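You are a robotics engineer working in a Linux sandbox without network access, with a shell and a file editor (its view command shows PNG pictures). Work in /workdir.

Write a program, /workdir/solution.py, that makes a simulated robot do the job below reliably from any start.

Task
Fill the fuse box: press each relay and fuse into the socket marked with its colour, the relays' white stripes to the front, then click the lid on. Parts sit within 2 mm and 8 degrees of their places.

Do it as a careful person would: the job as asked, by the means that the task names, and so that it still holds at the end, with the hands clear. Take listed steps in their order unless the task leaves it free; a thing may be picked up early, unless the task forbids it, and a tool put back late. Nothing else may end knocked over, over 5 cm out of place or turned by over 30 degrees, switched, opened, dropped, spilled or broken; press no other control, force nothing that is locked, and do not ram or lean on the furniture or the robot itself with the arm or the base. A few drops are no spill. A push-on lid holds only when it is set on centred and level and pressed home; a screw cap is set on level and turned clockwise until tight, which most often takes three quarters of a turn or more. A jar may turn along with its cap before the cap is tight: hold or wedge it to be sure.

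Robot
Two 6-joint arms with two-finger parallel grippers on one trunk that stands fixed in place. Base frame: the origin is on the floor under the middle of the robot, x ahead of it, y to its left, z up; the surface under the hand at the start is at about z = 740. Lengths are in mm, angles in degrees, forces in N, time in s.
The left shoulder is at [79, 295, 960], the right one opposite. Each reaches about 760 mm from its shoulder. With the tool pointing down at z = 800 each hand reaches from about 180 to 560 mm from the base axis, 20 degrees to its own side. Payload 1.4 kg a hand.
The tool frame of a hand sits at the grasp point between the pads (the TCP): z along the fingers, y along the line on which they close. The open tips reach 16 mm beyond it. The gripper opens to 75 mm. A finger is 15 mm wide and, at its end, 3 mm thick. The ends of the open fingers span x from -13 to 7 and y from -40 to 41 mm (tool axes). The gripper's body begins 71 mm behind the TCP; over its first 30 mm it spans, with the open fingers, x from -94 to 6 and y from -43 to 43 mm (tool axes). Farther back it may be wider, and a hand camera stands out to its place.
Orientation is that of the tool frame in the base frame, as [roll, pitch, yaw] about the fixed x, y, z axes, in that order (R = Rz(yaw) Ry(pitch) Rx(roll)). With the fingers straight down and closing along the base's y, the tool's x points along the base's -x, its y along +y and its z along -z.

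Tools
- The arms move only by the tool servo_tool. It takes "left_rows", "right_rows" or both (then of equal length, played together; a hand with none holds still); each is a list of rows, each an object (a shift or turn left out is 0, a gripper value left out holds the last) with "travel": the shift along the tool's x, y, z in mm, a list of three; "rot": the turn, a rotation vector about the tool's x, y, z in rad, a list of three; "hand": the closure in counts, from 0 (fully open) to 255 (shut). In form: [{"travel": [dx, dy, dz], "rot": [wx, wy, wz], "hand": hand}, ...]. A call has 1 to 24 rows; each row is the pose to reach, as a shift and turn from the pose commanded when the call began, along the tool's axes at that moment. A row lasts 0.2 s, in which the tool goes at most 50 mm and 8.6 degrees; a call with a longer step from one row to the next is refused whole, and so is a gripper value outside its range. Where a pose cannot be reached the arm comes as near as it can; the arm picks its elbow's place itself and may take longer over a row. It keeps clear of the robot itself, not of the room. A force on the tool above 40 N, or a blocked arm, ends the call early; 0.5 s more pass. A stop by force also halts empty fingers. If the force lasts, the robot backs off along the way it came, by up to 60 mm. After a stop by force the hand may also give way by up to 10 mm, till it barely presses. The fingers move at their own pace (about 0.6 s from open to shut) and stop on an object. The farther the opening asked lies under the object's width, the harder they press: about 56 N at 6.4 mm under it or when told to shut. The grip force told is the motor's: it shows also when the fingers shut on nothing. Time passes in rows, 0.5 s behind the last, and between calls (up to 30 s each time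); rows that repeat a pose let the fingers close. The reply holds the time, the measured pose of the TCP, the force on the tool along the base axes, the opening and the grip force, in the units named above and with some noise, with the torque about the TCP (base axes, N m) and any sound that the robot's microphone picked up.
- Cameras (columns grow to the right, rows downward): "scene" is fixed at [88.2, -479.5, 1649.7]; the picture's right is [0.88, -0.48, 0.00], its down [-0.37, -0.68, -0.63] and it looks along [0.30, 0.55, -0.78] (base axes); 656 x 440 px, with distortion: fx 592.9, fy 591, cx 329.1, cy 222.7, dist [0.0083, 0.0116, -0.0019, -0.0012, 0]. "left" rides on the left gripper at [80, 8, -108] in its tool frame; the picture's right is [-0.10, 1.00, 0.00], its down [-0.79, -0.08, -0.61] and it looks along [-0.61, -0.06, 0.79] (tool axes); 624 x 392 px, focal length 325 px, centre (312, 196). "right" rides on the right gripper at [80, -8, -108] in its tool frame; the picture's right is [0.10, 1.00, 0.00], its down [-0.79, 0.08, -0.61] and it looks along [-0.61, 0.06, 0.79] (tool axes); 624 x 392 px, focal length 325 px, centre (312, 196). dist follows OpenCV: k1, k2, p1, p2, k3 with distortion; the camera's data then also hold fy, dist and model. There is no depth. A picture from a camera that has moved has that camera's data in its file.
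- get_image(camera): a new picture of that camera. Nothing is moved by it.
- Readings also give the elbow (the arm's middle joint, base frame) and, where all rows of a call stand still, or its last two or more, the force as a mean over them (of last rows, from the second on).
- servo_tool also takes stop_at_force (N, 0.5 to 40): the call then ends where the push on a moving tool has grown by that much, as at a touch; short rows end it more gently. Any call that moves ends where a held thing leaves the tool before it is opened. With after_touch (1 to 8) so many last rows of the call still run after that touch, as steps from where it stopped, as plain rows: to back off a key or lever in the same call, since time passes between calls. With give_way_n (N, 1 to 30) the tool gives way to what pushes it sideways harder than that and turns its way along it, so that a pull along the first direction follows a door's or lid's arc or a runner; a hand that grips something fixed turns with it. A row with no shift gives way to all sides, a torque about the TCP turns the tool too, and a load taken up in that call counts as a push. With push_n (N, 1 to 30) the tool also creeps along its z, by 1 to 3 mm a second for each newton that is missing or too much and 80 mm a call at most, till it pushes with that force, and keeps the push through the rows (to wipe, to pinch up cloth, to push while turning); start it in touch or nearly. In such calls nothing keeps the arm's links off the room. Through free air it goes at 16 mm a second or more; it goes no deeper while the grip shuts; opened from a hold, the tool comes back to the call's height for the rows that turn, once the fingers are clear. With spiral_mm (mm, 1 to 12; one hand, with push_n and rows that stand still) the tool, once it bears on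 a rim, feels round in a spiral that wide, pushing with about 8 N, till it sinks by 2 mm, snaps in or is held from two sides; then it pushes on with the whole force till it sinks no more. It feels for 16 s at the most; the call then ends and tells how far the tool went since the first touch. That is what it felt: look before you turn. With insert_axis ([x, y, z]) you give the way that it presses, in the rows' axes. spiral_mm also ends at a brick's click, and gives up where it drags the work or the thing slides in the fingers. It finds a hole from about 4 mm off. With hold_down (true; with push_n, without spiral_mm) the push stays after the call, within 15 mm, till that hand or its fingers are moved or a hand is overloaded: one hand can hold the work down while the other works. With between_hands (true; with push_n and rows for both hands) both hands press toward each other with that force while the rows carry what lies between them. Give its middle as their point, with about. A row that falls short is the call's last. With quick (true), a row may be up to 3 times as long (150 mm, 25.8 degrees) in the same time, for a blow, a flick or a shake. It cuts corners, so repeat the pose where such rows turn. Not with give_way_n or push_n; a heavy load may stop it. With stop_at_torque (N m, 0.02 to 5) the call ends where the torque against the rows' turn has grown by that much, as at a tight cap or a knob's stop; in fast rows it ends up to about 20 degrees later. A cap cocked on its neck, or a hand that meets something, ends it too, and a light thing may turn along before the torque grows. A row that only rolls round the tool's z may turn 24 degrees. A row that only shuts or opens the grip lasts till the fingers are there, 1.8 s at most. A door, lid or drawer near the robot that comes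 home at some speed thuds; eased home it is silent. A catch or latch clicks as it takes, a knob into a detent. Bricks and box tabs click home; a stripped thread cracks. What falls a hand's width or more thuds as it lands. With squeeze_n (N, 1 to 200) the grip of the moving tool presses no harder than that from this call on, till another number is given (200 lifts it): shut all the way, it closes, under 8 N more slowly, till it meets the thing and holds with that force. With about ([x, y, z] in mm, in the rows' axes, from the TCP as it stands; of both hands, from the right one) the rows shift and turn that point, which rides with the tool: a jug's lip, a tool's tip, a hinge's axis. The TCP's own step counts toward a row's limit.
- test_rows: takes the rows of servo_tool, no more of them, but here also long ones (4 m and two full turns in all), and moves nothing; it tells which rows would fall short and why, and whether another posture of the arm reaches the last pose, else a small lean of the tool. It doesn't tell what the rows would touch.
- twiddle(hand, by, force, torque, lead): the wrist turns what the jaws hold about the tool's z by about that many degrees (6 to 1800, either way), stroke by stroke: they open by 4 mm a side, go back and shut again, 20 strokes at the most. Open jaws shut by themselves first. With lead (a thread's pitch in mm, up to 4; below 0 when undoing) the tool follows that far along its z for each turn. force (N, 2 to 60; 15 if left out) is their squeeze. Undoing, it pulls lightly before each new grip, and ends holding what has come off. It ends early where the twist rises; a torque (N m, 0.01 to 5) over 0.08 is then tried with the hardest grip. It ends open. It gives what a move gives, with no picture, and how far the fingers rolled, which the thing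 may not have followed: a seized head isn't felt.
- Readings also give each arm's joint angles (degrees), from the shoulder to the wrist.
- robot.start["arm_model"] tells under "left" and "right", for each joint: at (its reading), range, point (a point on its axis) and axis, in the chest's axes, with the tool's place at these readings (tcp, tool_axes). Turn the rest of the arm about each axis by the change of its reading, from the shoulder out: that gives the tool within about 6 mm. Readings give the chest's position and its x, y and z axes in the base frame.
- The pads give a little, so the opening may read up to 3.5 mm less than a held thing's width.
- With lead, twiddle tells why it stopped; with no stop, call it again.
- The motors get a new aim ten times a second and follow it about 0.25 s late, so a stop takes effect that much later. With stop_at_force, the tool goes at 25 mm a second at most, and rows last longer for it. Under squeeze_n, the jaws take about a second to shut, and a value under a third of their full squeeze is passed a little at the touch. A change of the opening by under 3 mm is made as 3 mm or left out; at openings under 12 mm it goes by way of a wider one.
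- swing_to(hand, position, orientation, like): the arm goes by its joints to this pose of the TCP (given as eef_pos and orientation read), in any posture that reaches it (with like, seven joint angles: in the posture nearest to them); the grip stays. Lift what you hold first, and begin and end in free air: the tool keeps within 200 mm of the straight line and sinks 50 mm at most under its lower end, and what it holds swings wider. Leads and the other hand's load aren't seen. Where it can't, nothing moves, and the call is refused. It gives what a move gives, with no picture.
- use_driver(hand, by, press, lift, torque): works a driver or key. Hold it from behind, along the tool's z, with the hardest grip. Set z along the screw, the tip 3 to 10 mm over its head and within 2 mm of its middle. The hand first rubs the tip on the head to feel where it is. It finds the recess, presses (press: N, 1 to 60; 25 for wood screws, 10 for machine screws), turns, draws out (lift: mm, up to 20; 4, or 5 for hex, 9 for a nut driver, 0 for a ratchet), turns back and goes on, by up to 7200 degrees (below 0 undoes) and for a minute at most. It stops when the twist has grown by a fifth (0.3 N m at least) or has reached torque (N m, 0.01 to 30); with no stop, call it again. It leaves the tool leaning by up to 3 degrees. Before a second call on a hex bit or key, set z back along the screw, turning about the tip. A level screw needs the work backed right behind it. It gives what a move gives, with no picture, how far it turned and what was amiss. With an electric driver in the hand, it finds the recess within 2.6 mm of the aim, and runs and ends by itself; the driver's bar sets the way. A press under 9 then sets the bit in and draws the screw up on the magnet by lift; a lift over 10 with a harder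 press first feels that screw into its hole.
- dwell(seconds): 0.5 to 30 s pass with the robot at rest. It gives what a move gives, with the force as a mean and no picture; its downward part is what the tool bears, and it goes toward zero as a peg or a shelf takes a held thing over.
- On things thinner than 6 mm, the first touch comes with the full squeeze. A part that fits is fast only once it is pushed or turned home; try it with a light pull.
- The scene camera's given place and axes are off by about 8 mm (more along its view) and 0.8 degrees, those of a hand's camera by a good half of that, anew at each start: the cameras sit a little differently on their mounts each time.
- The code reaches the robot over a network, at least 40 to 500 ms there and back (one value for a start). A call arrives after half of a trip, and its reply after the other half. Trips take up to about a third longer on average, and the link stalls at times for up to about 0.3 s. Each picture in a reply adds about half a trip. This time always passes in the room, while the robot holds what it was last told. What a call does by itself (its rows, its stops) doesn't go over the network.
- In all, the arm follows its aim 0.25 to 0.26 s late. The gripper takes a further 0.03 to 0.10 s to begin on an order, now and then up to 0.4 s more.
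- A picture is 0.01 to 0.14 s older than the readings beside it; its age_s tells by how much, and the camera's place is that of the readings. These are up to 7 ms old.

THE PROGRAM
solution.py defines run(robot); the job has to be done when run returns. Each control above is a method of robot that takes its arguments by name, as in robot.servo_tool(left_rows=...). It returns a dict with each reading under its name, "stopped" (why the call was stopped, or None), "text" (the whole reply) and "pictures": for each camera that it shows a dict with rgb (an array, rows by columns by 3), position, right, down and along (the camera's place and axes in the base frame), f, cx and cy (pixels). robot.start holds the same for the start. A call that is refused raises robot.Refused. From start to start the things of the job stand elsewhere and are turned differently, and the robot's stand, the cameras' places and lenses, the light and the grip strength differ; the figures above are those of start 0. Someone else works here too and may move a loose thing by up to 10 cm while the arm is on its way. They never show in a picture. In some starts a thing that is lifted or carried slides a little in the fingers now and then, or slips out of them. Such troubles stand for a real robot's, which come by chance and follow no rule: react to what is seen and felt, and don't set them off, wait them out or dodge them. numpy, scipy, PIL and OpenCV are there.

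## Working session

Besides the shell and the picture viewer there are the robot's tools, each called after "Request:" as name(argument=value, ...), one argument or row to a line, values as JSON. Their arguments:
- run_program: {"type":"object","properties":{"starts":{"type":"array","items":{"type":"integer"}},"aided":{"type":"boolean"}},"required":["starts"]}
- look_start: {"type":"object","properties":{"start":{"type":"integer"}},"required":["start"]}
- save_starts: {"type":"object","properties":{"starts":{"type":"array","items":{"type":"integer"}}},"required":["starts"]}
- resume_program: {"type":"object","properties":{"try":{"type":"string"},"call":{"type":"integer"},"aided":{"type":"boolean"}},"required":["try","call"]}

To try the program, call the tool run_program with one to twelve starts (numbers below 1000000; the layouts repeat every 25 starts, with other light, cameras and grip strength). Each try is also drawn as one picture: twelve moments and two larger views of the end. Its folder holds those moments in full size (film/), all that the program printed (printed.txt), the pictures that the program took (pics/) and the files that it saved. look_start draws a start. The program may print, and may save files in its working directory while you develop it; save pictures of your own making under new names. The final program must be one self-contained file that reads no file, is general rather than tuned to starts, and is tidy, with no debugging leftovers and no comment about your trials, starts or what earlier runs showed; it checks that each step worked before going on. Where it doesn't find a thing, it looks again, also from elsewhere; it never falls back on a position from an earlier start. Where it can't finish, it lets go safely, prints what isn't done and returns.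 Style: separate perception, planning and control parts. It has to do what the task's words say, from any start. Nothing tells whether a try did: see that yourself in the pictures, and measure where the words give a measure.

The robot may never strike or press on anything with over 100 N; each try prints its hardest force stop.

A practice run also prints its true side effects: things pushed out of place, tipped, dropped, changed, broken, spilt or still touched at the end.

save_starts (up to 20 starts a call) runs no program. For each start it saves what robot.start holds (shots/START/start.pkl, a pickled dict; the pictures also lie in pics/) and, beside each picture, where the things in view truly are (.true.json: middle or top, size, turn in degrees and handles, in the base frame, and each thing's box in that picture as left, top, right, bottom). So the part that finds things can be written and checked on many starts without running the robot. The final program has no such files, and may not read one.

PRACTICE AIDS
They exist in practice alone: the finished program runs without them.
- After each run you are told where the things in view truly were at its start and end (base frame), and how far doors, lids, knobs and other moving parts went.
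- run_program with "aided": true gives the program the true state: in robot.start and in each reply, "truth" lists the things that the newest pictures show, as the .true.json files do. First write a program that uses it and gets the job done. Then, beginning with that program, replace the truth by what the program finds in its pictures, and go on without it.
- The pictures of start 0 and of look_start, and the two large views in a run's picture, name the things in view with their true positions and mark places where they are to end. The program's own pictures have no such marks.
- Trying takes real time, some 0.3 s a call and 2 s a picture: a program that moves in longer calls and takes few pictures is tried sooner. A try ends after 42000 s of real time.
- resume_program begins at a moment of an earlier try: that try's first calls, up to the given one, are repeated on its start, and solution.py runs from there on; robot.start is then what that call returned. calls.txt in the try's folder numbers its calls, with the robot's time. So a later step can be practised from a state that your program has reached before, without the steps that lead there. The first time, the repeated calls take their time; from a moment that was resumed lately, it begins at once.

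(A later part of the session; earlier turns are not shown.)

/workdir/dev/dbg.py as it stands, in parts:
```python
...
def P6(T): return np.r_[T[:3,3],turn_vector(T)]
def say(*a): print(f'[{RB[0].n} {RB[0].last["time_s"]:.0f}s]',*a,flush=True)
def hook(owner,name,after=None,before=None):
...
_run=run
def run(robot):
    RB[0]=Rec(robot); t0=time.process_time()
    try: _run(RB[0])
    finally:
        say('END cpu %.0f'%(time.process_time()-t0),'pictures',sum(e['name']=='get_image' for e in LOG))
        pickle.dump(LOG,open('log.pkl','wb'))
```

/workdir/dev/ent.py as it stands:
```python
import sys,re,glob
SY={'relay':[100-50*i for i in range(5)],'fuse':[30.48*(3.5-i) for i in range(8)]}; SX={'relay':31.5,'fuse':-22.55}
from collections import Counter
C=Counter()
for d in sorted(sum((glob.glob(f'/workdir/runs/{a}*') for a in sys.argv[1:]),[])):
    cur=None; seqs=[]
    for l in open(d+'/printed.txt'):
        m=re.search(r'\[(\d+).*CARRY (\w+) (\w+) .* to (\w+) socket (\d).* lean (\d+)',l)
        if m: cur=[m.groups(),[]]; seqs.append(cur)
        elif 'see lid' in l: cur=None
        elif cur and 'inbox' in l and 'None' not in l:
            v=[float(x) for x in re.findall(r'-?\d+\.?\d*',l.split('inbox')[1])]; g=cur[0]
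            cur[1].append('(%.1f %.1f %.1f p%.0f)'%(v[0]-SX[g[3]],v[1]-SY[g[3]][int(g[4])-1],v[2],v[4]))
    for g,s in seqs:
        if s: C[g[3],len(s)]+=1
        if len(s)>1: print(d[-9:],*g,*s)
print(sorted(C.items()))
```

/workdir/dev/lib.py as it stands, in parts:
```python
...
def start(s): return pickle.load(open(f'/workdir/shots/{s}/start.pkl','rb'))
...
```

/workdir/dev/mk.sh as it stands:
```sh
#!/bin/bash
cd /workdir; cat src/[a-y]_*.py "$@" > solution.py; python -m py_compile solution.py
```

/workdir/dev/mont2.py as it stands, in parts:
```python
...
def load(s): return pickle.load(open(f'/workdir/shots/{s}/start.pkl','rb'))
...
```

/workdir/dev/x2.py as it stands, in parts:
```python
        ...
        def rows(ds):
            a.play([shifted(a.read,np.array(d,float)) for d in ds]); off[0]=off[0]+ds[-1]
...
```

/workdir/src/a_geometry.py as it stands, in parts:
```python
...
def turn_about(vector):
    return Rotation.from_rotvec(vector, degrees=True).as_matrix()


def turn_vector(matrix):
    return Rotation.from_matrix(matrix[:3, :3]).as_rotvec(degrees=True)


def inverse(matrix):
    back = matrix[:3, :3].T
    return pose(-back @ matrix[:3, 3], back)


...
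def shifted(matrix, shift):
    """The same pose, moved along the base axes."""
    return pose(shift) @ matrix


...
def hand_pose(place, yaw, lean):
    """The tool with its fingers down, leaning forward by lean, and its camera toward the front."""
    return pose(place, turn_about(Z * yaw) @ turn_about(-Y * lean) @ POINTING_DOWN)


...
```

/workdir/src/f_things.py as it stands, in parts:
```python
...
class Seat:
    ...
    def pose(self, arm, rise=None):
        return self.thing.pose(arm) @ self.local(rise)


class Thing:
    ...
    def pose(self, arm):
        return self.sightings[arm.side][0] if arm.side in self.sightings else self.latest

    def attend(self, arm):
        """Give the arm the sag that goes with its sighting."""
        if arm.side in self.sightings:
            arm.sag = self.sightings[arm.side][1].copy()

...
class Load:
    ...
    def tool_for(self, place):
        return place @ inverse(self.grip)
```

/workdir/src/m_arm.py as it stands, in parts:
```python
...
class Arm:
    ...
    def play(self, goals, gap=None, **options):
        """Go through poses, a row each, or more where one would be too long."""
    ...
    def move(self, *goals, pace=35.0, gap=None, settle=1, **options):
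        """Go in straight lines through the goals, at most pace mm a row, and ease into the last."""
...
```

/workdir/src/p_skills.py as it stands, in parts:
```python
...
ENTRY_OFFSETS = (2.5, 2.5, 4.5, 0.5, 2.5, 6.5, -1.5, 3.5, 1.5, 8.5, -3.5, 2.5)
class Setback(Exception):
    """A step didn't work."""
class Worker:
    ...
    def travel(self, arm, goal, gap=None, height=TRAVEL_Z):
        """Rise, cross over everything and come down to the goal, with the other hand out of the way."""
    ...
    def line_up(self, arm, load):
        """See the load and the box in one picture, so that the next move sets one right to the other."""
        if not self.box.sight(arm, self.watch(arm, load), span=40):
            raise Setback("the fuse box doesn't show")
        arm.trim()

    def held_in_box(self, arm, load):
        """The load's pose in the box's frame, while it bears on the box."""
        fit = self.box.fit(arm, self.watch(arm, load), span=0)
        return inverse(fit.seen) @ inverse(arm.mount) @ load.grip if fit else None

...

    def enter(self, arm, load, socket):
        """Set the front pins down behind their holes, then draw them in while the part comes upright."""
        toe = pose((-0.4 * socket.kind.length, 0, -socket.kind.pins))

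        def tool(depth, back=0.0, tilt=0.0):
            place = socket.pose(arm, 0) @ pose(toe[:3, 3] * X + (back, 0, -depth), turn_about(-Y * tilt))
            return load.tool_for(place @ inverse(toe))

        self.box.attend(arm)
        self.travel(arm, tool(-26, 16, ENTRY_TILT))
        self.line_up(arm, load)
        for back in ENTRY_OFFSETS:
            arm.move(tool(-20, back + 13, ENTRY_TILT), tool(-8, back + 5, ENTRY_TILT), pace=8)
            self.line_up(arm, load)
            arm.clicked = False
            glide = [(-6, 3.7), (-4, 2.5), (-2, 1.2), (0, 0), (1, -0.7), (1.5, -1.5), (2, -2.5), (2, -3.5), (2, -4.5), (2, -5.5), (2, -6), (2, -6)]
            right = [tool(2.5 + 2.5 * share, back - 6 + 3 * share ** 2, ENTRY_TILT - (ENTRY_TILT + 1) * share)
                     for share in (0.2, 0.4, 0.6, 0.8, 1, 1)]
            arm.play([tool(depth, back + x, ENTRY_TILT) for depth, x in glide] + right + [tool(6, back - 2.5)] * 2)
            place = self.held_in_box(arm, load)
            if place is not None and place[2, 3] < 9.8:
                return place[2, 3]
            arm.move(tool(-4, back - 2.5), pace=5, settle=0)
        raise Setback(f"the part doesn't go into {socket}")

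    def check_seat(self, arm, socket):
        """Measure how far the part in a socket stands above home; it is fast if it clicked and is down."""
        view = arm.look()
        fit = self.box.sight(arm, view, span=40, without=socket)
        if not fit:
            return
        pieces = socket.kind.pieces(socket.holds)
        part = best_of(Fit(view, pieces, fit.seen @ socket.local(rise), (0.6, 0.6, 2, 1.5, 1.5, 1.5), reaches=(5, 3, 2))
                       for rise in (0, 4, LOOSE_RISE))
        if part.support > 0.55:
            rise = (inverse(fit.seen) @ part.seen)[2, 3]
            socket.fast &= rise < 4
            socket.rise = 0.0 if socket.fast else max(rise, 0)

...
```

View /workdir/start0/pics/000_scene.png

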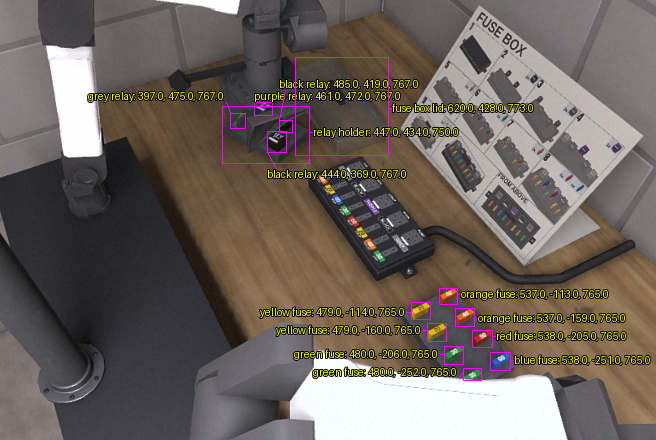

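```bash
cd /workdir; cat dev/t26.py; sed -n 1,60p runs/017_start11/printed.txt | cut -c1-200; echo; sed -n 1,50p runs/016_start3/printed.txt | cut -c1-200
```

```text
exec(open('/workdir/dev/lib.py').read())
def show(run,lo,hi,name):
    L=load_log(run)
    for e in L:
        if lo<=e['n']<=hi:
            if e['name']=='get_image':
                side=list(e['r']['pictures'])[0]; T=readpose(e['last'],side)
                ts=[t for t in e['r']['truth'] if name in t['name']]
                ts=sorted(ts,key=lambda t:np.linalg.norm(np.array(t['centre'])-T[:3,3]))[:1]
                print(e['n'],side,'tool',T[:3,3],'gap',e['last'][side+'_finger_gap'],[(t['centre'],{k:v for k,v in t.items() if k not in('centre','name','box','size')}) for t in ts])
            else:
                side='left' if 'left_rows' in e['kw'] else 'right'
                print(e['n'],'   mv',side,e['r'][side+'_eef_pos'],e['r'][side+'_ft_force'],e['r'][side+'_finger_gap'])
show('016_start2',30,50,'grey relay')
[0 0s]   mount left [-2.29 -0.17 -4.6 ] 0.91
[0 0s]   mount right [2.42 0.34 4.52] 0.97
[2 3s]   mount left [-2.39 -0.23 -4.33] 0.80
[2 3s]   see fuse box left [513.58  16.51 780.61  -0.     0.    -2.39] sup 0.96 670 sag [0.1  2.56]
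[5 12s]   mount right [2.43 0.21 4.69] 1.00
[5 12s]   see fuse box right [523.    15.87 778.59  -0.     0.    -1.56] sup 0.97 665 sag [-1.19  0.52]
[8 19s]   mount left [-2.27  0.18 -4.5 ] 0.79
[8 19s]   see relay holder left [388.65 280.54 760.8   -0.     0.     4.41] sup 0.93 262 sag [0.53 2.77]
[10 22s]   mount left [-2.22  0.37 -4.81] 0.83
[10 22s]   see relay holder left [387.84 278.35 761.44  -0.     0.     4.43] sup 0.97 514 sag [0.58 3.01]
[12 25s]   mount right [2.47 0.3  4.42] 0.97
[12 25s]   see fuse holder right [ 453.11 -250.38  758.52   -0.     -0.    -28.46] sup 0.93 372 sag [-0.02 -0.26]
[12 25s] SURVEY ['grey', 'black', 'purple', 'black', 'grey', 'orange', 'yellow', 'blue', 'green', 'red', 'yellow', 'orange', 'green'] [['grey', 'grey', 'black', 'purple', 'black'], ['yellow', 'yellow'
[12 25s] CARRY left grey from relay holder (-29, 58) to relay socket 3 (purple) lean 24 room 31
[14 28s]   see relay holder left [387.19 275.8  761.69   0.     0.     4.87] sup 0.90 598 sag [-0.66  3.  ]
[16 30s]   see relay holder left [387.78 274.46 761.3    0.     0.     4.64] sup 0.87 584 sag [-0.75  2.89]
[18 34s]   took [ 0.29 -0.44 -0.34  0.3   0.33 -0.03] gap 27.2
[22 42s]   held [-0.3  -0.03 -0.36  0.16  0.3   0.01] sup 0.95 104
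[22 42s]   see fuse box left [511.88  18.03 780.71   0.    -0.    -2.2 ] sup 1.00 594 sag [-0.67  2.75]
[24 44s]   held [ 0.69  0.04 -0.72  0.3  -0.11 -0.13] sup 0.94 101
[24 44s]   see fuse box left [510.75  16.64 781.75  -0.     0.    -2.36] sup 1.00 938 sag [-0.65  2.89]
[26 49s]   held [ 1.12 -0.42 -1.07 -0.1   0.11  0.95] sup 0.95 105
[26 49s]   inbox [32.56 -2.95 10.73 -0.36 -0.71  1.33] F [ 6.  -3.7  3.7] lead [-0.87  1.11 -3.44]
[29 54s]   held [ 0.81  0.08 -0.77  0.33 -0.06 -0.1 ] sup 0.94 101
[29 54s]   see fuse box left [510.87  16.4  781.79   0.    -0.    -2.44] sup 1.00 947 sag [-0.65  2.86]
[31 59s]   held [ 0.98 -0.46 -0.97 -0.2   0.39  0.88] sup 0.97 108
[31 59s]   inbox [32.77 -3.31 10.72 -0.05 -0.27  0.91] F [ 0.8 -1.   0.1] lead [-1.74  1.07 -3.86]
[34 63s]   held [-0.12  0.02 -0.43  0.04  0.53  0.05] sup 0.94 101
[34 63s]   see fuse box left [510.67  16.54 781.67   0.    -0.    -2.33] sup 1.00 866 sag [-0.74  2.85]
[36 68s]   held [ 0.93 -0.42 -0.8  -0.15  0.    1.05] sup 0.92 102
[36 68s]   inbox [35.11 -2.41 10.93 -0.25 -1.17  0.68] F [ 8.7 -6.2  1.3] lead [-0.97  1.04 -4.62]
[39 72s]   held [ 0.76  0.08 -0.76  0.26  0.31  0.06] sup 0.89 94
[39 72s]   see fuse box left [510.4   16.08 781.16  -0.     0.    -2.45] sup 1.00 947 sag [-0.67  2.89]
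[41 77s]   held [ 0.71 -0.4  -0.46 -0.37 -0.11  0.98] sup 0.98 109
[41 77s]   inbox [31.83 -2.94 11.25 -0.4  -1.41  0.61] F [ 6.  -4.   3.8] lead [-3.36  0.06 -4.33]
[44 81s]   held [ 0.97  0.07 -0.82  0.22  0.33 -0.12] sup 0.93 99
[44 81s]   see fuse box left [510.55  16.46 781.33   0.    -0.    -2.35] sup 1.00 900 sag [-0.72  2.87]
[46 86s]   held [ 0.89 -0.42 -0.81 -0.1   0.43  0.97] sup 0.95 105
[46 86s]   inbox [33.25 -2.7  10.88 -0.22 -1.03  0.86] F [ 6.1 -5.7  2.9] lead [-2.27  0.69 -4.29]
[49 90s]   held [-0.27 -0.04 -0.26 -0.06  0.8   0.2 ] sup 0.90 98
[49 90s]   see fuse box left [510.46  16.5  781.45  -0.     0.    -2.42] sup 1.00 899 sag [-0.69  2.92]
[51 96s]   held [ 0.95 -0.46 -0.8  -0.28  0.45  0.89] sup 0.93 102
[51 96s]   inbox [38.87 -2.48 10.95  0.01 -1.49  0.52] F [ 6.8 -5.7  3.9] lead [-2.14  0.75 -4.53]
[54 100s]   held [ 0.28 -0.02 -0.43  0.06  0.51  0.02] sup 0.92 98
[54 100s]   see fuse box left [510.96  16.19 781.65   0.    -0.    -2.44] sup 1.00 956 sag [-0.68  2.84]
[56 105s]   held [ 0.84 -0.44 -0.81 -0.13  0.75  0.88] sup 0.95 105
[56 105s]   inbox [31.84 -2.77 10.85 -0.32 -0.96  1.05] F [ 7.  -5.1  1.8] lead [-3.72  0.76 -4.38]
[59 109s]   held [-0.   -0.05 -0.31  0.05  0.75  0.18] sup 0.90 96
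[59 109s]   see fuse box left [510.75  16.54 781.71  -0.     0.    -2.4 ] sup 1.00 904 sag [-0.67  2.84]
[61 114s]   held [ 1.12 -0.49 -0.95 -0.16  0.67  0.91] sup 0.85 93
[61 114s]   inbox [36.1  -2.67 10.58 -0.1  -0.6   0.53] F [ 6.2 -4.9  2.9] lead [-3.06  1.04 -4.11]
[64 118s]   held [ 0.04 -0.09 -0.32 -0.    0.89  0.16] sup 0.92 99
[64 118s]   see fuse box left [510.83  16.33 781.66  -0.     0.    -2.47] sup 1.00 917 sag [-0.64  2.81]
[66 123s]   held [ 0.75 -0.43 -0.74 -0.15  1.16  0.93] sup 0.95 105
[66 123s]   inbox [33.04 -3.78 10.8  -0.09 -0.5   0.49] F [ 5.9 -4.7  2.7] lead [-2.73  1.26 -3.96]
[69 128s]   held [-0.45 -0.08 -0.14 -0.04  1.28  0.19] sup 0.92 100
[69 128s]   see fuse box left [510.73  16.53 781.35   0.    -0.    -2.38] sup 1.00 844 sag [-0.69  2.88]
[71 133s]   held [ 0.88 -0.53 -0.86 -0.36  1.26  0.81] sup 0.91 100
[71 133s]   inbox [40.51 -3.02 10.74 -0.28 -1.14  0.56] F [-0.3 -0.4  2. ] lead [-2.    0.55 -4.51]
[74 137s]   held [-0.32 -0.07 -0.1  -0.06  1.27  0.27] sup 0.85 93

[0 0s]   mount left [-0.69  5.06 -5.97] 0.95
[0 0s]   mount right [-1.49 -0.99  7.46] 0.82
[3 6s]   mount left [-0.71  4.95 -5.89] 0.99
[3 6s]   see fuse box left [519.43  69.74 777.38  -0.     0.     3.34] sup 0.99 630 sag [-0.18 -0.3 ]
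[6 16s]   mount right [-1.54 -0.72  7.23] 0.70
[6 16s]   see fuse box right [506.91  85.64 781.53  -0.    -0.     4.13] sup 0.99 687 sag [1.82 2.47]
[9 21s]   mount right [-1.52 -0.7   7.23] 0.67
[9 21s]   see fuse box right [507.7   86.5  781.97  -0.    -0.     4.07] sup 0.99 666 sag [1.77 2.26]
[11 24s]   mount right [-1.57 -0.68  6.97] 0.76
[11 24s]   see fuse box right [509.01  84.44 781.68  -0.    -0.     3.91] sup 0.98 676 sag [1.32 1.69]
[14 31s]   mount left [-0.72  4.97 -5.92] 0.93
[14 31s]   see relay holder left [354.51 276.13 759.19   0.    -0.    24.16] sup 0.97 175 sag [-1.79 -0.9 ]
[16 35s]   mount left [-0.71  5.03 -6.03] 0.96
[16 35s]   see relay holder left [353.23 282.71 758.8    0.    -0.    23.95] sup 0.98 492 sag [-1.71 -0.57]
[18 38s]   see fuse holder right [ 348.93 -161.65  760.36    0.     -0.     26.8 ] sup 0.96 170 sag [0.87 2.37]
[20 42s]   see fuse holder right [ 354.12 -152.15  761.77    0.     -0.     26.77] sup 0.94 384 sag [0.77 2.56]
[20 42s] SURVEY ['grey', 'black', 'purple', 'black', 'grey', 'orange', 'yellow', 'blue', 'green', 'red', 'yellow', 'orange', 'green'] [['grey', 'grey', 'black', 'purple', 'black'], ['yellow', 'yellow'
[20 42s] CARRY left grey from relay holder (-29, 58) to relay socket 3 (purple) lean 20 room 24
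[22 46s]   see relay holder left [357.03 290.24 758.74   0.    -0.    24.72] sup 0.97 621 sag [-0.62 -0.16]
[24 49s]   see relay holder left [357.19 289.5  759.04  -0.     0.    24.53] sup 0.95 639 sag [-0.51 -0.31]
[26 53s]   took [ 0.18  0.05 -1.2   0.02  0.03  0.02] gap 27.0
[30 62s]   held [-1.09  0.09  0.4   0.07  0.66 -0.06] sup 0.98 107
[30 62s]   see fuse box left [520.48  67.07 777.05   0.    -0.     3.45] sup 1.00 712 sag [0.33 0.54]
[32 65s]   held [-0.48  0.1   0.05  0.17  0.47 -0.23] sup 0.98 106
[32 65s]   see fuse box left [520.09  67.06 776.96  -0.     0.     3.37] sup 1.00 887 sag [0.5  0.58]
[34 71s]   held [-0.37  0.09  0.07  0.16  0.28  0.04] sup 0.99 108
[34 71s]   inbox [31.71 -0.06  7.55  0.02 -0.32  0.19] F [ 4.3 -3.1  5.6] lead [-0.05 -0.15 -1.16]
[37 75s]   see fuse box left [520.88  66.18 777.75   0.    -0.     3.58] sup 0.99 602 sag [0.07 0.26]
[37 75s]   seat relay socket 3 (purple) grey rise 6.8
[37 75s] CARRY left grey from fuse box (31.5, 0.0) to relay socket 1 (grey) lean 28 room 43
[39 78s]   see fuse box left [522.46  65.88 778.39   0.     0.     3.51] sup 0.96 449 sag [0.48 0.11]
[41 80s]   see fuse box left [521.61  67.99 776.87   0.    -0.     3.6 ] sup 0.91 666 sag [0.52 0.4 ]
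[43 84s]   took [ 1.04 -0.88 -0.55 -0.22  0.03 -0.06] gap 27.2
[46 89s]   held [-0.89 -0.04  2.09 -0.45 -0.43  0.14] sup 0.96 99
[46 89s]   see fuse box left [527.79  70.29 775.65  -0.     0.     3.43] sup 1.00 570 sag [1.02 0.45]
[48 92s]   held [ 0.43  0.04  1.58 -0.32 -0.82  0.07] sup 0.96 98
[48 92s]   see fuse box left [527.81  70.48 775.49   0.    -0.     3.51] sup 1.00 634 sag [0.96 0.46]
[50 98s]   held [ 0.   -0.01  1.74 -0.07 -0.64  0.07] sup 0.91 94
[50 98s]   inbox [ 31.81 100.09   7.73  -0.28   0.13  -0.5 ] F [ 1.4 -0.8  4.7] lead [-0.41 -0.72 -1.32]
[51 101s] REPLY ['heard: snap']
[52 103s]   pressed True [(45, 2.8), (47, 1.6), (49, 4.7), (51, 18.1), (52, 2.5)]
[55 106s]   see fuse box left [528.83  68.83 776.62   0.     0.     3.59] sup 0.98 539 sag [0.56 0.14]
[55 106s]   seat relay socket 1 (grey) grey rise 0.0
[55 106s] CARRY left grey from relay holder (-29, 0) to relay socket 4 (black) lean 28 room 26
[57 111s]   see relay holder left [353.17 290.01 758.55  -0.     0.    24.51] sup 0.99 486 sag [-0.08  0.3 ]
[59 113s]   see relay holder left [353.1  289.71 758.66  -0.     0.    24.51] sup 0.96 521 sag [0.03 0.29]
[61 117s]   took [-0.79 -0.41 -1.36 -0.19 -0.32 -0.3 ] gap 27.0
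[64 123s]   held [-1.18  0.16  0.67  0.02  0.55 -0.3 ] sup 0.97 104
[64 123s]   see fuse box left [517.16  66.91 777.55   0.    -0.     3.45] sup 1.00 384 sag [0.72 0.83]
[66 127s]   held [ 0.44  0.19 -0.    0.07  0.02 -0.46] sup 1.00 108
```

```bash
cd /workdir; grep -l test_rows dev/*.py; grep -h -i "fall short\|would meet\|reach" runs/00*/printed.txt | cut -c1-400 | head -12; echo ----; grep -h "REPLY" runs/017*/printed.txt | sed 's/^\[[0-9]* [0-9]*s\] //' | sed 's/[0-9]\+/N/g' | sort | uniq -c | sort -rn | cut -c1-330 | head -30; python - <<'E'
import pickle
S=pickle.load(open('/workdir/shots/0/start.pkl','rb'))
for s in ('left','right'): print(S['arm_model'][s]['range'],S['arm_model'][s]['at'],S['arm_model'][s]['point'],S['arm_model'][s]['axis'])
E
```

```text
dev/dbg.py
dev/x0.py
[62] h=10 t=87.7 p [596.4 221.6 812.2] F [-10.8   2.2  -4.7] gap 27.3 56.9 stop stopped in row 4 (left hand): the force on the tool passed its limit at 51 N (the readings are from after the stop); the commanded pose is now the measured one ["left hand out of reach, approached as far as the arm can: row 3 (row 3: the arm can't take that pose from this posture; short by 3.0 mm and 2.0 degrees)"]
left hand out of reach, approached as far as the arm can: row 3 (row 3: the arm can't take that pose from this posture; short by 3.0 mm and 2.0 degrees)
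[65]  t=91.1 p [601.4 220.8 831.5] F [-0.9  1.  -0.7] gap 40.3 0.1 stop None ["left hand out of reach, approached as far as the arm can: row 2 (row 2: the arm can't take that pose from this posture; short by 23.0 mm and 0.0 degrees)"]
----
     31 REPLY ["left hand out of reach, approached as far as the arm can: row N (row N: the arm can't take that pose from this posture; short by N.N mm and N.N degrees)"]
     29 REPLY ['stopped in row N (left hand): the arm was blocked; the commanded pose is now the measured one']
     26 REPLY ['stopped in row N (left hand): the force on the tool passed its limit at N N (the readings are from after the stop); the commanded pose is now the measured one']
     21 REPLY ['heard: snap']
     10 REPLY ['heard: thud']
      7 REPLY ['left hand out of reach, approached as far as the arm can: row N (row N: joint N at its end (N is at the shoulder); short by N.N mm and N.N degrees)']
      6 REPLY ['left hand out of reach, approached as far as the arm can: row N (row N: the arm is stretched; short by N.N mm and N.N degrees)']
      6 REPLY ["left hand out of reach, approached as far as the arm can: row N (row N: the arm would meet the robot's body; short by N.N mm and N.N degrees)"]
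      5 REPLY ['left hand out of reach, approached as far as the arm can: row N (row N: joint N, N at its end (N is at the shoulder); short by N.N mm and N.N degrees)']
      3 REPLY ['stopped in row N (right hand): the arm was blocked; the commanded pose is now the measured one']
      2 REPLY ['heard: pop']
      1 REPLY ['heard: thud', 'stopped in row N (left hand): the force on the tool passed its limit at N N (the readings are from after the stop); the commanded pose is now the measured one']
      1 REPLY ["left hand out of reach, approached as far as the arm can: row N (row N: the arm can't take that pose from this posture; short by N.N mm and N.N degrees)", 'stopped in row N (left hand): the force on the tool passed its limit at N N (the readings are from after the stop); the commanded pose is now the measured one
[[-148.0, 173.0], [-88.0, 118.0], [0.0, 0.0], [2.0, 175.0], [-88.0, 88.0], [2.0, 178.0], [-118.0, 118.0]] [13.02, 9.02, 0.0, 97.47, 73.07, 90.24, 12.81] [[60.0, 300.0, -40.9], [79.5, 295.5, 0.0], [79.5, 295.5, 0.0], [119.8, 286.1, 260.7], [365.3, 229.4, 248.7], [404.3, 220.3, 175.0], [366.2, 229.3, 139.4]] [[0.0, 0.0, -1.0], [0.2254, 0.9743, 0.0], [0.0, 0.0, 0.0], [0.2254, 0.9743, 0.0], [0.2254, 0.9743, 0.0], [0.9742, -0.2254, 0.0077], [-0.0084, -0.0023, 1.0]]
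[[-148.0, 173.0], [-88.0, 118.0], [0.0, 0.0], [2.0, 175.0], [-88.0, 88.0], [2.0, 178.0], [-118.0, 118.0]] [-26.79, 5.6, 0.0, 101.53, 73.01, 90.42, -26.54] [[60.0, -300.0, -40.9], [77.9, -309.0, 0.0], [77.9, -309.0, 0.0], [100.9, -320.6, 262.7], [325.7, -434.1, 247.9], [360.7, -451.8, 173.8], [325.3, -434.2, 138.6]] [[0.0, 0.0, 1.0], [0.4507, 0.8927, 0.0], [0.0, 0.0, 0.0], [0.4507, 0.8927, 0.0], [0.4507, 0.8927, 0.0], [-0.8927, 0.4507, 0.0026], [-0.0056, -0.0054, -1.0]]
```

```bash
cd /workdir; grep -n "thud\|slipped\|moved\|missed" runs/017*/printed.txt | cut -c1-140 | head -60; ls runs/017_start11 runs/016_start7
```

```text
runs/017_start10/printed.txt:21:the fingers missed at the relay holder
runs/017_start10/printed.txt:26:the fingers missed at the relay holder
runs/017_start10/printed.txt:31:the fingers missed at the relay holder
runs/017_start10/printed.txt:36:the fingers missed at the relay holder
runs/017_start10/printed.txt:41:the fingers missed at the relay holder
runs/017_start10/printed.txt:46:the fingers missed at the relay holder
runs/017_start11/printed.txt:355:the fingers missed at the fuse holder
runs/017_start11/printed.txt:358:[462 856s] REPLY ['heard: thud']
runs/017_start12/printed.txt:301:[343 663s] REPLY ['heard: thud', 'stopped in row 11 (left hand): the force on the tool passed its limit at 
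runs/017_start12/printed.txt:322:    raise Setback(f"the {thing.name} has moved")
runs/017_start12/printed.txt:323:<run_path>.Setback: the lid has moved
runs/017_start13/printed.txt:305:[378 681s] REPLY ['heard: thud']
runs/017_start14/printed.txt:155:[194 380s] REPLY ['heard: thud']
runs/017_start14/printed.txt:322:the fingers missed at the fuse holder
runs/017_start14/printed.txt:326:the fingers missed at the fuse holder
runs/017_start14/printed.txt:330:the fingers missed at the fuse holder
runs/017_start15/printed.txt:250:the fingers missed at the relay holder
runs/017_start15/printed.txt:277:    raise Setback(f"the fingers missed at the {thing.name}")
runs/017_start15/printed.txt:278:<run_path>.Setback: the fingers missed at the lid
runs/017_start16/printed.txt:353:[435 822s] REPLY ['heard: thud']
runs/017_start16/printed.txt:373:    raise Setback(f"the {thing.name} has moved")
runs/017_start16/printed.txt:374:<run_path>.Setback: the lid has moved
runs/017_start17/printed.txt:297:[356 652s] REPLY ['heard: thud']
runs/017_start18/printed.txt:300:the fingers missed at the fuse box
runs/017_start18/printed.txt:302:[382 768s] REPLY ['heard: thud']
runs/017_start19/printed.txt:199:the fingers missed at the fuse holder
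runs/017_start19/printed.txt:201:[256 460s] REPLY ['heard: thud']
runs/017_start8/printed.txt:143:[174 314s] REPLY ['heard: thud']
runs/017_start8/printed.txt:368:[457 841s] REPLY ['heard: thud']
runs/017_start9/printed.txt:298:the fingers missed at the fuse holder
runs/017_start9/printed.txt:300:[379 813s] REPLY ['heard: thud']
runs/016_start7:
calls.txt
film
film.png
log.pkl
pics
printed.txt
solution.py

runs/017_start11:
calls.txt
film
film.png
log.pkl
pics
printed.txt
solution.py
```

```bash
cd /workdir; sed -n 148,158p runs/017_start14/printed.txt | cut -c1-170; echo; sed -n 136,144p runs/017_start8/printed.txt | cut -c1-170; echo; sed -n 292,308p runs/017_start12/printed.txt | cut -c1-170; cat dev/x0.py | head -40
```

```text
[186 364s]   held [0.78 0.42 0.48 0.34 0.3  0.47] sup 0.94 109
[186 364s]   inbox [ 31.   -49.82   9.2    0.    -0.39   0.52] F [5.5 2.7 1.9] lead [-0.3   1.61 -2.42]
[188 368s] REPLY ['heard: snap']
[189 370s]   pressed True [(182, -2.2), (183, -0.6), (185, 1.9), (187, 20.0), (188, 21.0), (189, 0.2)]
[192 374s]   see fuse box right [511.39 -73.95 780.63  -0.    -0.    -0.75] sup 0.89 493 sag [0.28 3.31]
[192 374s]   seat relay socket 4 (black) black rise 0.0
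[192 374s] CARRY left purple from relay holder (29, 29) to relay socket 1 (grey) lean 28 room 42
[194 380s] REPLY ['heard: thud']
[195 380s]   see relay holder left [454.77 170.68 763.65  -0.    -0.    18.22] sup 0.90 270 sag [-1.64  2.14]
[197 382s]   see relay holder left [453.91 172.29 763.06  -0.    -0.    18.31] sup 0.94 320 sag [-1.74  2.51]
[199 387s]   took [-0.5   0.63 -1.67  0.08  0.15 -0.24] gap 27.0

[168 305s]   held [-0.56  0.12  1.01  0.91  0.28 -0.13] sup 0.96 100
[168 305s]   inbox [ 31.19 -49.79   8.25  -0.81  -0.65  -0.25] F [2.2 3.1 4.7] lead [-0.4   1.24 -2.04]
[169 307s] REPLY ['heard: snap']
[170 309s]   pressed True [(163, 0.2), (165, 0.3), (167, 4.7), (169, 16.4), (170, 0.0)]
[173 312s]   see fuse box right [513.68 -18.94 780.47   0.    -0.     1.39] sup 0.89 567 sag [2.25 0.75]
[173 312s]   seat relay socket 4 (black) black rise 0.0
[173 312s] CARRY left purple from relay holder (29, 29) to relay socket 3 (purple) lean 32 room 32
[174 314s] REPLY ['heard: thud']
[175 314s]   see relay holder left [369.36 266.66 765.76   0.    -0.    11.96] sup 0.96 277 sag [-0.14  6.07]

[330 637s] REPLY ['left hand out of reach, approached as far as the arm can: row 7 (row 7: joint 4 at its end (1 is at the shoulder); short by 12.0 mm and 0.0 degrees)']
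[331 637s]   see lid left NONE
[333 641s]   see lid left NONE
[335 645s]   see lid left NONE
[336 647s] REPLY ['left hand out of reach, approached as far as the arm can: row 3 (row 3: joint 4 at its end (1 is at the shoulder); short by 12.0 mm and 1.0 degrees)']
[337 647s]   see lid left NONE
[338 650s] REPLY ['left hand out of reach, approached as far as the arm can: row 3 (row 3: joint 4 at its end (1 is at the shoulder); short by 9.0 mm and 1.0 degrees)']
[339 650s]   see lid left NONE
[342 658s]   see lid right [598.47 374.68 791.99  -0.    -0.   -10.34] sup 0.97 105 sag [-0.81  1.51]
[343 663s] REPLY ['heard: thud', 'stopped in row 11 (left hand): the force on the tool passed its limit at 42 N (the readings are from after the stop); the commanded pose
[344 663s]   see lid left NONE
[346 666s]   see lid left [616.08 361.28 780.54   0.    -0.   -12.52] sup 0.83 214 sag [-1.38 -1.15]
[346 666s] END cpu 98 pictures 140
Traceback (most recent call last):
# ---- dev helpers
import pickle, time
np.set_printoptions(suppress=True,precision=2,linewidth=200)
LOG=[]
class Rec:
    def __init__(s,robot): s.r=robot; s.start=robot.start; s.Refused=robot.Refused; s.last=robot.start; s.truth=robot.start.get('truth'); s.n=0
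    def __getattr__(s,name):
        def call(**kw):
            r=getattr(s.r,name)(**kw); s.n+=1
            LOG.append(dict(name=name,kw=kw,r=r,last=s.last,n=s.n))
            if name=='get_image': s.truth=r.get('truth')
            elif name!='test_rows': s.last=r
            return r
        return call
def save(): pickle.dump(LOG,open('log.pkl','wb'))
def tru(robot,name,near):
    c=[t for t in robot.truth if name in t['name']]
    return min(c,key=lambda t:np.linalg.norm(np.array(t['centre'])-near)) if c else None
def P6(T): return np.r_[T[:3,3],turn_vector(T)]
def show(a,tag=''):
    r=a.reply; snd=[l for l in r['text'].split('\n') if 'ound' in l or 'click' in l or 'reach' in l or 'touch' in l]
    print(f'[{a.robot.n}] {tag} t={r["time_s"]:.1f} p',a.read[:3,3],'F',a.force,'gap',a.gap,r[a.side+'_grip_force'],'stop',r['stopped'],snd)
```

```bash
cd /workdir; python - <<'E'
import re
s=open('src/p_skills.py').read()
a=s.index('    def enter(self'); b=s.index('    def check_seat')
s=s[:a]+'''    def try_entry(self, arm, load, socket, back, inset, tilt, roll, draw):
        """Dip a front corner of the pins into the socket, draw it into the socket's corner and bring the part upright."""
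        kind, side = socket.kind, 1 if arm.side == "left" else -1
        toe = np.array([-0.4 * kind.length, side * 0.4 * kind.width, -kind.pins])

        def tool(depth, x, y, slant):
            turn = turn_about(-slant * np.array([side * roll, tilt, 0]))
            return load.tool_for(socket.pose(arm, 0) @ pose(toe * (1, 1, 0) + (x, -side * y, -depth), turn) @ pose(-toe))

        arm.move(tool(-20, back, inset, 1), tool(-8, back, inset, 1), pace=8)
        self.line_up(arm, load)
        arm.clicked = False
        down = [tool(depth, back, inset, 1) for depth in (-6, -4, -2, 0, 1, 1.5)]
        drawn = [tool(2, back - 9 * share, inset - draw * share, 1) for share in (0.2, 0.4, 0.6, 0.8, 1, 1)]
        righted = [tool(2.5 + 2.5 * share, back - 9 + 5 * share ** 2, (inset - draw) * (1 - 0.6 * share ** 2), 1 - 1.125 * share)
                   for share in (0.2, 0.4, 0.6, 0.8, 1, 1)]
        arm.play(down + drawn + righted + [tool(6, back - 2.5, 0, 0)] * 2)
        place = self.held_in_box(arm, load)
        if place is not None and place[2, 3] < 9.8:
            return place[2, 3]
        arm.move(tool(-4, back - 2.5, 0, 0), pace=5, settle=0)

    def enter(self, arm, load, socket):
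        self.box.attend(arm)
        self.travel(arm, load.tool_for(socket.pose(arm, socket.kind.pins + 26)))
        self.line_up(arm, load)
        for back in ENTRY_OFFSETS:
            rise = self.try_entry(arm, load, socket, back, 0, 8, 0, 0)
            if rise is not None:
                return rise
        raise Setback(f"the part doesn't go into {socket}")

'''+s[b:]
open('src/p_skills.py','w').write(s)
s=open('dev/dbg.py').read()
s=s.replace('''def say(*a): print(f'[{RB[0].n} {RB[0].last["time_s"]:.0f}s]',*a,flush=True)''','''TRACE=open('trace.txt','w')
_print=print
def say(*a): _print(f'[{RB[0].n} {RB[0].last["time_s"]:.0f}s]',*a,flush=True,file=TRACE)
def print(*a): _print(*a); say('PRINT',*a)''')
s=s.replace("    try: _run(RB[0])\n","    try: _run(RB[0])\n    except Exception: say('CRASH',traceback.format_exc()); _print('CRASH')\n")
open('dev/dbg.py','w').write(s)
for f in ('dev/dig.py','dev/ent.py'):
    s=open(f).read().replace('printed.txt','trace.txt'); open(f,'w').write(s)
E
cat > dev/z_ent.py <<'E'

VAR={'A':(2.5,0,8,0,0),'B':(2.5,1.0,8,5,4),'C':(3,1.5,8,8,7),'D':(2.5,0,8,0,3)}
_cnt=[0]
def _enter(w,arm,load,socket):
    w.box.attend(arm)
    w.travel(arm, load.tool_for(socket.pose(arm, socket.kind.pins + 26)))
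    w.line_up(arm, load)
    names=list(VAR); _cnt[0]+=1; k=_cnt[0]%len(names); names=names[k:]+names[:k]
    for i,n in enumerate(names+['A','B']*5):
        r=w.try_entry(arm,load,socket,*VAR[n])
        say('VARIANT',n,socket.kind.name,arm.side,i,r is not None)
        if r is not None:
            if i>=len(names)-1: return r
            arm.move(shifted(arm.goal,Z*12),pace=5,settle=0)
    raise Setback('no entry')
Worker.enter=_enter
_survey=Worker.survey
def _s(w):
    a=w.arms[0]; rows=[]
    for p,l in (((319,270,782),24),((319,270,782),10),((900,270,782),10),((400,270,782),10)):
        st=inverse(a.aim)@hand_pose(p,0,l); rows.append({'travel':st[:3,3].tolist(),'rot':np.radians(turn_vector(st)).tolist()})
    r=a.robot.test_rows(left_rows=rows); say('TEST',r)
    r=a.robot.test_rows(left_rows=rows[3:]); say('TEST',r)
    _survey(w)
Worker.survey=_s
def _cl(w): pass
Worker.close_lid=_cl
E
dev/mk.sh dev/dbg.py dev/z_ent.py
```

```text
(no output)
```

Request:
run_program(
  starts=[8,9,11,13,14,17],
  aided=true,
)

```text
start 8: the program ran to its end; ended at 991 s after 585 calls; force stops 0; side effects: none; picture: runs/018_start8/film.png
truly, at the start (base frame, mm): grey relay middle [356.0, 262.0, 767.0], turned -80.0 degrees; black relay middle [365.0, 205.0, 767.0], turned -80.0 degrees; purple relay middle [408.0, 300.0, 767.0], turned -80.0 degrees; black relay middle [418.0, 243.0, 767.0], turned -80.0 degrees; grey relay middle [346.0, 319.0, 767.0], turned -80.0 degrees; orange fuse middle [480.0, -227.0, 765.0], turned -86.0 degrees; yellow fuse middle [422.0, -232.0, 765.0], turned -86.0 degrees; blue fuse middle [490.0, -365.0, 765.0], turned -86.0 degrees; green fuse middle [429.0, -324.0, 765.0], turned -86.0 degrees;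 red fuse middle [487.0, -319.0, 765.0], turned -86.0 degrees; yellow fuse middle [425.0, -278.0, 765.0], turned -86.0 degrees; orange fuse middle [483.0, -273.0, 765.0], turned -86.0 degrees; green fuse middle [432.0, -369.0, 765.0], turned -86.0 degrees; fuse box lid middle [578.0, 323.0, 773.0], turned -84.0 degrees; relay holder middle [384.0, 267.0, 750.0], turned -80.0 degrees; fuse holder middle [456.0, -298.0, 750.0], turned -86.0 degrees
truly, at the end (base frame, mm): grey relay middle [552.0, 70.0, 784.0], turned -90.0 degrees; black relay middle [552.0, 20.0, 783.0], turned -90.0 degrees; purple relay middle [552.0, -30.0, 783.0], turned -90.0 degrees; black relay middle [552.0, -80.0, 783.0], turned -91.0 degrees; grey relay middle [552.0, -130.0, 783.0], turned -90.0 degrees; orange fuse middle [498.0, 77.0, 781.0], turned -90.0 degrees; yellow fuse middle [498.0, 46.0, 781.0], turned -90.0 degrees; blue fuse middle [498.0, 16.0, 781.0], turned -90.0 degrees; green fuse middle [498.0, -15.0, 781.0], turned -90.0 degrees; red fuse middle [498.0, -45.0, 781.0], turned -90.0 degrees; yellow fuse middle [498.0, -76.0, 781.0], turned -90.0 degrees; orange fuse middle [498.0, -106.0, 781.0], turned -90.0 degrees; green fuse middle [498.0, -137.0, 781.0], turned -90.0 degrees; fuse box lid middle [578.0, 323.0, 773.0], turned -84.0 degrees; relay holder middle [384.0, 267.0, 750.0], turned -80.0 degrees; fuse holder middle [456.0, -299.0, 750.0], turned -86.0 degrees

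start 9: the program ran to its end; ended at 1286 s after 619 calls; force stops 0; side effects: none; picture: runs/018_start9/film.png
truly, at the start (base frame, mm): grey relay middle [330.0, 175.0, 767.0], turned -69.0 degrees; black relay middle [351.0, 121.0, 767.0], turned -69.0 degrees; purple relay middle [374.0, 223.0, 767.0], turned -69.0 degrees; black relay middle [395.0, 168.0, 767.0], turned -69.0 degrees; grey relay middle [309.0, 229.0, 767.0], turned -69.0 degrees; orange fuse middle [609.0, -209.0, 765.0], turned -81.0 degrees; yellow fuse middle [552.0, -219.0, 765.0], turned -81.0 degrees; blue fuse middle [632.0, -346.0, 765.0], turned -81.0 degrees; green fuse middle [567.0, -310.0, 765.0], turned -81.0 degrees; red fuse middle [624.0, -300.0, 765.0], turned -81.0 degrees; yellow fuse middle [559.0, -264.0, 765.0], turned -81.0 degrees; orange fuse middle [617.0, -255.0, 765.0], turned -81.0 degrees; green fuse middle [574.0, -355.0, 765.0], turned -81.0 degrees; fuse box lid middle [578.0, 358.0, 773.0], turned -64.0 degrees; relay holder middle [357.0, 185.0, 750.0], turned -69.0 degrees; scrap tray middle [405.0, -770.0, 754.0], turned -90.0 degrees
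truly, at the end (base frame, mm): grey relay middle [552.0, 120.0, 784.0], turned -90.0 degrees; black relay middle [552.0, -30.0, 783.0], turned -90.0 degrees; purple relay middle [552.0, 20.0, 784.0], turned -91.0 degrees; black relay middle [552.0, 70.0, 783.0], turned -90.0 degrees; grey relay middle [553.0, -80.0, 785.0], turned -90.0 degrees; orange fuse middle [498.0, 127.0, 781.0], turned -90.0 degrees; yellow fuse middle [498.0, 96.0, 782.0], turned -90.0 degrees; blue fuse middle [510.0, 69.0, 780.0], turned 98.0 degrees; green fuse middle [498.0, 35.0, 781.0], turned -90.0 degrees; red fuse middle [498.0, 5.0, 782.0], turned -90.0 degrees; yellow fuse middle [498.0, -26.0, 781.0], turned -90.0 degrees; orange fuse middle [498.0, -56.0, 782.0], turned -90.0 degrees; green fuse middle [498.0, -87.0, 781.0], turned -90.0 degrees; fuse box lid middle [578.0, 358.0, 773.0], turned -64.0 degrees; relay holder middle [357.0, 185.0, 750.0], turned -69.0 degrees; fuse holder middle [592.0, -282.0, 750.0], turned -81.0 degrees
no entry

start 11: the program ran to its end; ended at 1275 s after 736 calls; force stops 1, the hardest at 41 N; side effects: none; picture: runs/018_start11/film.png
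truly, at the start (base frame, mm): grey relay middle [369.0, 274.0, 767.0], turned -83.0 degrees; black relay middle [376.0, 216.0, 767.0], turned -83.0 degrees; purple relay middle [423.0, 310.0, 767.0], turned -83.0 degrees; black relay middle [430.0, 252.0, 767.0], turned -83.0 degrees; grey relay middle [362.0, 332.0, 767.0], turned -83.0 degrees; orange fuse middle [510.0, -203.0, 765.0], turned -117.0 degrees; yellow fuse middle [459.0, -176.0, 765.0], turned -117.0 degrees; blue fuse middle [448.0, -326.0, 765.0], turned -117.0 degrees; green fuse middle [417.0, -258.0, 765.0], turned -117.0 degrees; red fuse middle [469.0, -285.0, 765.0], turned -117.0 degrees; yellow fuse middle [438.0, -217.0, 765.0], turned -117.0 degrees; orange fuse middle [490.0, -244.0, 765.0], turned -117.0 degrees; green fuse middle [396.0, -299.0, 765.0], turned -117.0 degrees; fuse box lid middle [565.0, 335.0, 773.0], turned -85.0 degrees; relay holder middle [397.0, 278.0, 750.0], turned -83.0 degrees; fuse holder middle [453.0, -251.0, 750.0], turned -117.0 degrees
truly, at the end (base frame, mm): grey relay middle [552.0, -80.0, 784.0], turned -90.0 degrees; black relay middle [552.0, -30.0, 784.0], turned -90.0 degrees; purple relay middle [552.0, 20.0, 783.0], turned -91.0 degrees; black relay middle [552.0, 70.0, 784.0], turned -90.0 degrees; grey relay middle [552.0, 120.0, 784.0], turned -90.0 degrees; orange fuse middle [498.0, 127.0, 781.0], turned -90.0 degrees; yellow fuse middle [498.0, -26.0, 781.0], turned -90.0 degrees; blue fuse middle [498.0, 66.0, 781.0], turned -90.0 degrees; green fuse middle [498.0, 35.0, 781.0], turned -90.0 degrees; red fuse middle [498.0, 5.0, 782.0], turned -90.0 degrees; yellow fuse middle [498.0, 96.0, 781.0], turned -90.0 degrees; orange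 fuse middle [498.0, -56.0, 781.0], turned -90.0 degrees; green fuse middle [498.0, -87.0, 781.0], turned -90.0 degrees; fuse box lid middle [565.0, 335.0, 773.0], turned -85.0 degrees; relay holder middle [397.0, 277.0, 750.0], turned -83.0 degrees; fuse holder middle [453.0, -252.0, 750.0], turned -117.0 degrees

start 13: the program ran to its end; ended at 1232 s after 653 calls; force stops 0; side effects: none; picture: runs/018_start13/film.png
truly, at the start (base frame, mm): grey relay middle [444.0, 302.0, 767.0], turned -97.0 degrees; black relay middle [436.0, 244.0, 767.0], turned -97.0 degrees; purple relay middle [505.0, 323.0, 767.0], turned -97.0 degrees; black relay middle [498.0, 266.0, 767.0], turned -97.0 degrees; grey relay middle [451.0, 360.0, 767.0], turned -97.0 degrees; orange fuse middle [396.0, -174.0, 765.0], turned -64.0 degrees; yellow fuse middle [344.0, -199.0, 765.0], turned -64.0 degrees; blue fuse middle [456.0, -299.0, 765.0], turned -64.0 degrees; green fuse middle [384.0, -282.0, 765.0], turned -64.0 degrees; red fuse middle [436.0, -257.0, 765.0], turned -64.0 degrees; yellow fuse middle [364.0, -241.0, 765.0], turned -64.0 degrees; orange fuse middle [416.0, -216.0, 765.0], turned -64.0 degrees; green fuse middle [403.0, -324.0, 765.0], turned -64.0 degrees; fuse box lid middle [627.0, 311.0, 773.0], turned -96.0 degrees; relay holder middle [473.0, 298.0, 750.0], turned -97.0 degrees; fuse holder middle [400.0, -249.0, 750.0], turned -64.0 degrees
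truly, at the end (base frame, mm): grey relay middle [552.0, -80.0, 784.0], turned -89.0 degrees; black relay middle [552.0, -30.0, 784.0], turned -90.0 degrees; purple relay middle [552.0, 20.0, 783.0], turned -90.0 degrees; black relay middle [552.0, 70.0, 783.0], turned -90.0 degrees; grey relay middle [552.0, 120.0, 783.0], turned -90.0 degrees; orange fuse middle [498.0, 127.0, 781.0], turned -90.0 degrees; yellow fuse middle [498.0, -26.0, 781.0], turned -90.0 degrees; blue fuse middle [497.0, 66.0, 792.0], turned -90.0 degrees; green fuse middle [498.0, 35.0, 781.0], turned -90.0 degrees; red fuse middle [498.0, 5.0, 781.0], turned -90.0 degrees; yellow fuse middle [498.0, 96.0, 781.0], turned -90.0 degrees; orange fuse middle [498.0, -56.0, 781.0], turned -90.0 degrees; green fuse middle [498.0, -87.0, 781.0], turned -90.0 degrees; fuse box lid middle [627.0, 311.0, 773.0], turned -96.0 degrees; fuse holder middle [400.0, -248.0, 750.0], turned -64.0 degrees; relay holder middle [473.0, 298.0, 750.0], turned -97.0 degrees
no entry

start 14: the program ran to its end; ended at 948 s after 506 calls; force stops 0; side effects: none; picture: runs/018_start14/film.png
truly, at the start (base frame, mm): black relay middle [456.0, 113.0, 767.0], turned -70.0 degrees; black relay middle [501.0, 160.0, 767.0], turned -70.0 degrees; grey relay middle [416.0, 222.0, 767.0], turned -70.0 degrees; orange fuse middle [570.0, -321.0, 765.0], turned -112.0 degrees; yellow fuse middle [517.0, -299.0, 765.0], turned -112.0 degrees; blue fuse middle [519.0, -449.0, 765.0], turned -112.0 degrees; green fuse middle [482.0, -385.0, 765.0], turned -112.0 degrees; red fuse middle [536.0, -406.0, 765.0], turned -112.0 degrees; yellow fuse middle [499.0, -342.0, 765.0], turned -112.0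 degrees; orange fuse middle [553.0, -364.0, 765.0], turned -112.0 degrees; green fuse middle [465.0, -427.0, 765.0], turned -112.0 degrees; fuse box lid middle [620.0, 220.0, 773.0], turned -90.0 degrees; relay holder middle [463.0, 177.0, 750.0], turned -70.0 degrees; fuse holder middle [518.0, -374.0, 750.0], turned -112.0 degrees
truly, at the end (base frame, mm): grey relay middle [552.0, -180.0, 783.0], turned -90.0 degrees; black relay middle [552.0, -130.0, 783.0], turned -90.0 degrees; purple relay middle [552.0, -80.0, 784.0], turned -90.0 degrees; black relay middle [552.0, -30.0, 784.0], turned -90.0 degrees; grey relay middle [552.0, 20.0, 784.0], turned -91.0 degrees; orange fuse middle [498.0, 27.0, 781.0], turned -90.0 degrees; yellow fuse middle [498.0, -4.0, 781.0], turned -90.0 degrees; blue fuse middle [498.0, -34.0, 781.0], turned -90.0 degrees; green fuse middle [498.0, -65.0, 781.0], turned -90.0 degrees; red fuse middle [498.0, -95.0, 781.0], turned -90.0 degrees; yellow fuse middle [498.0, -126.0, 781.0], turned -90.0 degrees; orange fuse middle [498.0, -156.0, 781.0], turned -90.0 degrees; green fuse middle [498.0, -187.0, 781.0], turned -90.0 degrees; fuse box lid middle [620.0, 220.0, 773.0], turned -90.0 degrees; fuse holder middle [519.0, -373.0, 750.0], turned -112.0 degrees; relay holder middle [463.0, 177.0, 750.0], turned -70.0 degrees

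start 17: the program ran to its end; ended at 1108 s after 671 calls; force stops 0; side effects: none; picture: runs/018_start17/film.png
truly, at the start (base frame, mm): grey relay middle [381.0, 293.0, 767.0], turned -97.0 degrees; black relay middle [374.0, 235.0, 767.0], turned -97.0 degrees; purple relay middle [442.0, 315.0, 767.0], turned -97.0 degrees; black relay middle [435.0, 257.0, 767.0], turned -97.0 degrees; grey relay middle [388.0, 350.0, 767.0], turned -97.0 degrees; orange fuse middle [572.0, -192.0, 765.0], turned -68.0 degrees; yellow fuse middle [518.0, -213.0, 765.0], turned -68.0 degrees; blue fuse middle [623.0, -320.0, 765.0], turned -68.0 degrees; green fuse middle [552.0, -299.0, 765.0], turned -68.0 degrees; red fuse middle [606.0, -277.0, 765.0], turned -68.0 degrees; yellow fuse middle [535.0, -256.0, 765.0], turned -68.0 degrees; orange fuse middle [589.0, -234.0, 765.0], turned -68.0 degrees; green fuse middle [569.0, -341.0, 765.0], turned -68.0 degrees; fuse box lid middle [596.0, 305.0, 773.0], turned -89.0 degrees; relay holder middle [410.0, 289.0, 750.0], turned -97.0 degrees; scrap tray middle [405.0, -770.0, 754.0], turned -90.0 degrees
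truly, at the end (base frame, mm): grey relay middle [552.0, -80.0, 784.0], turned -90.0 degrees; black relay middle [552.0, 70.0, 783.0], turned -91.0 degrees; purple relay middle [552.0, 20.0, 784.0], turned -90.0 degrees; black relay middle [552.0, -30.0, 784.0], turned -90.0 degrees; grey relay middle [552.0, 120.0, 784.0], turned -90.0 degrees; orange fuse middle [498.0, 127.0, 781.0], turned -90.0 degrees; yellow fuse middle [498.0, -26.0, 781.0], turned -90.0 degrees; blue fuse middle [498.0, 66.0, 781.0], turned -90.0 degrees; green fuse middle [498.0, 35.0, 782.0], turned -90.0 degrees; red fuse middle [498.0, 5.0, 781.0], turned -90.0 degrees; yellow fuse middle [498.0, 96.0, 781.0], turned -90.0 degrees; orange fuse middle [498.0, -56.0, 781.0], turned -90.0 degrees; green fuse middle [498.0, -87.0, 781.0], turned -90.0 degrees; fuse box lid middle [596.0, 305.0, 773.0], turned -89.0 degrees; relay holder middle [410.0, 289.0, 750.0], turned -97.0 degrees; fuse holder middle [571.0, -266.0, 750.0], turned -68.0 degrees
```

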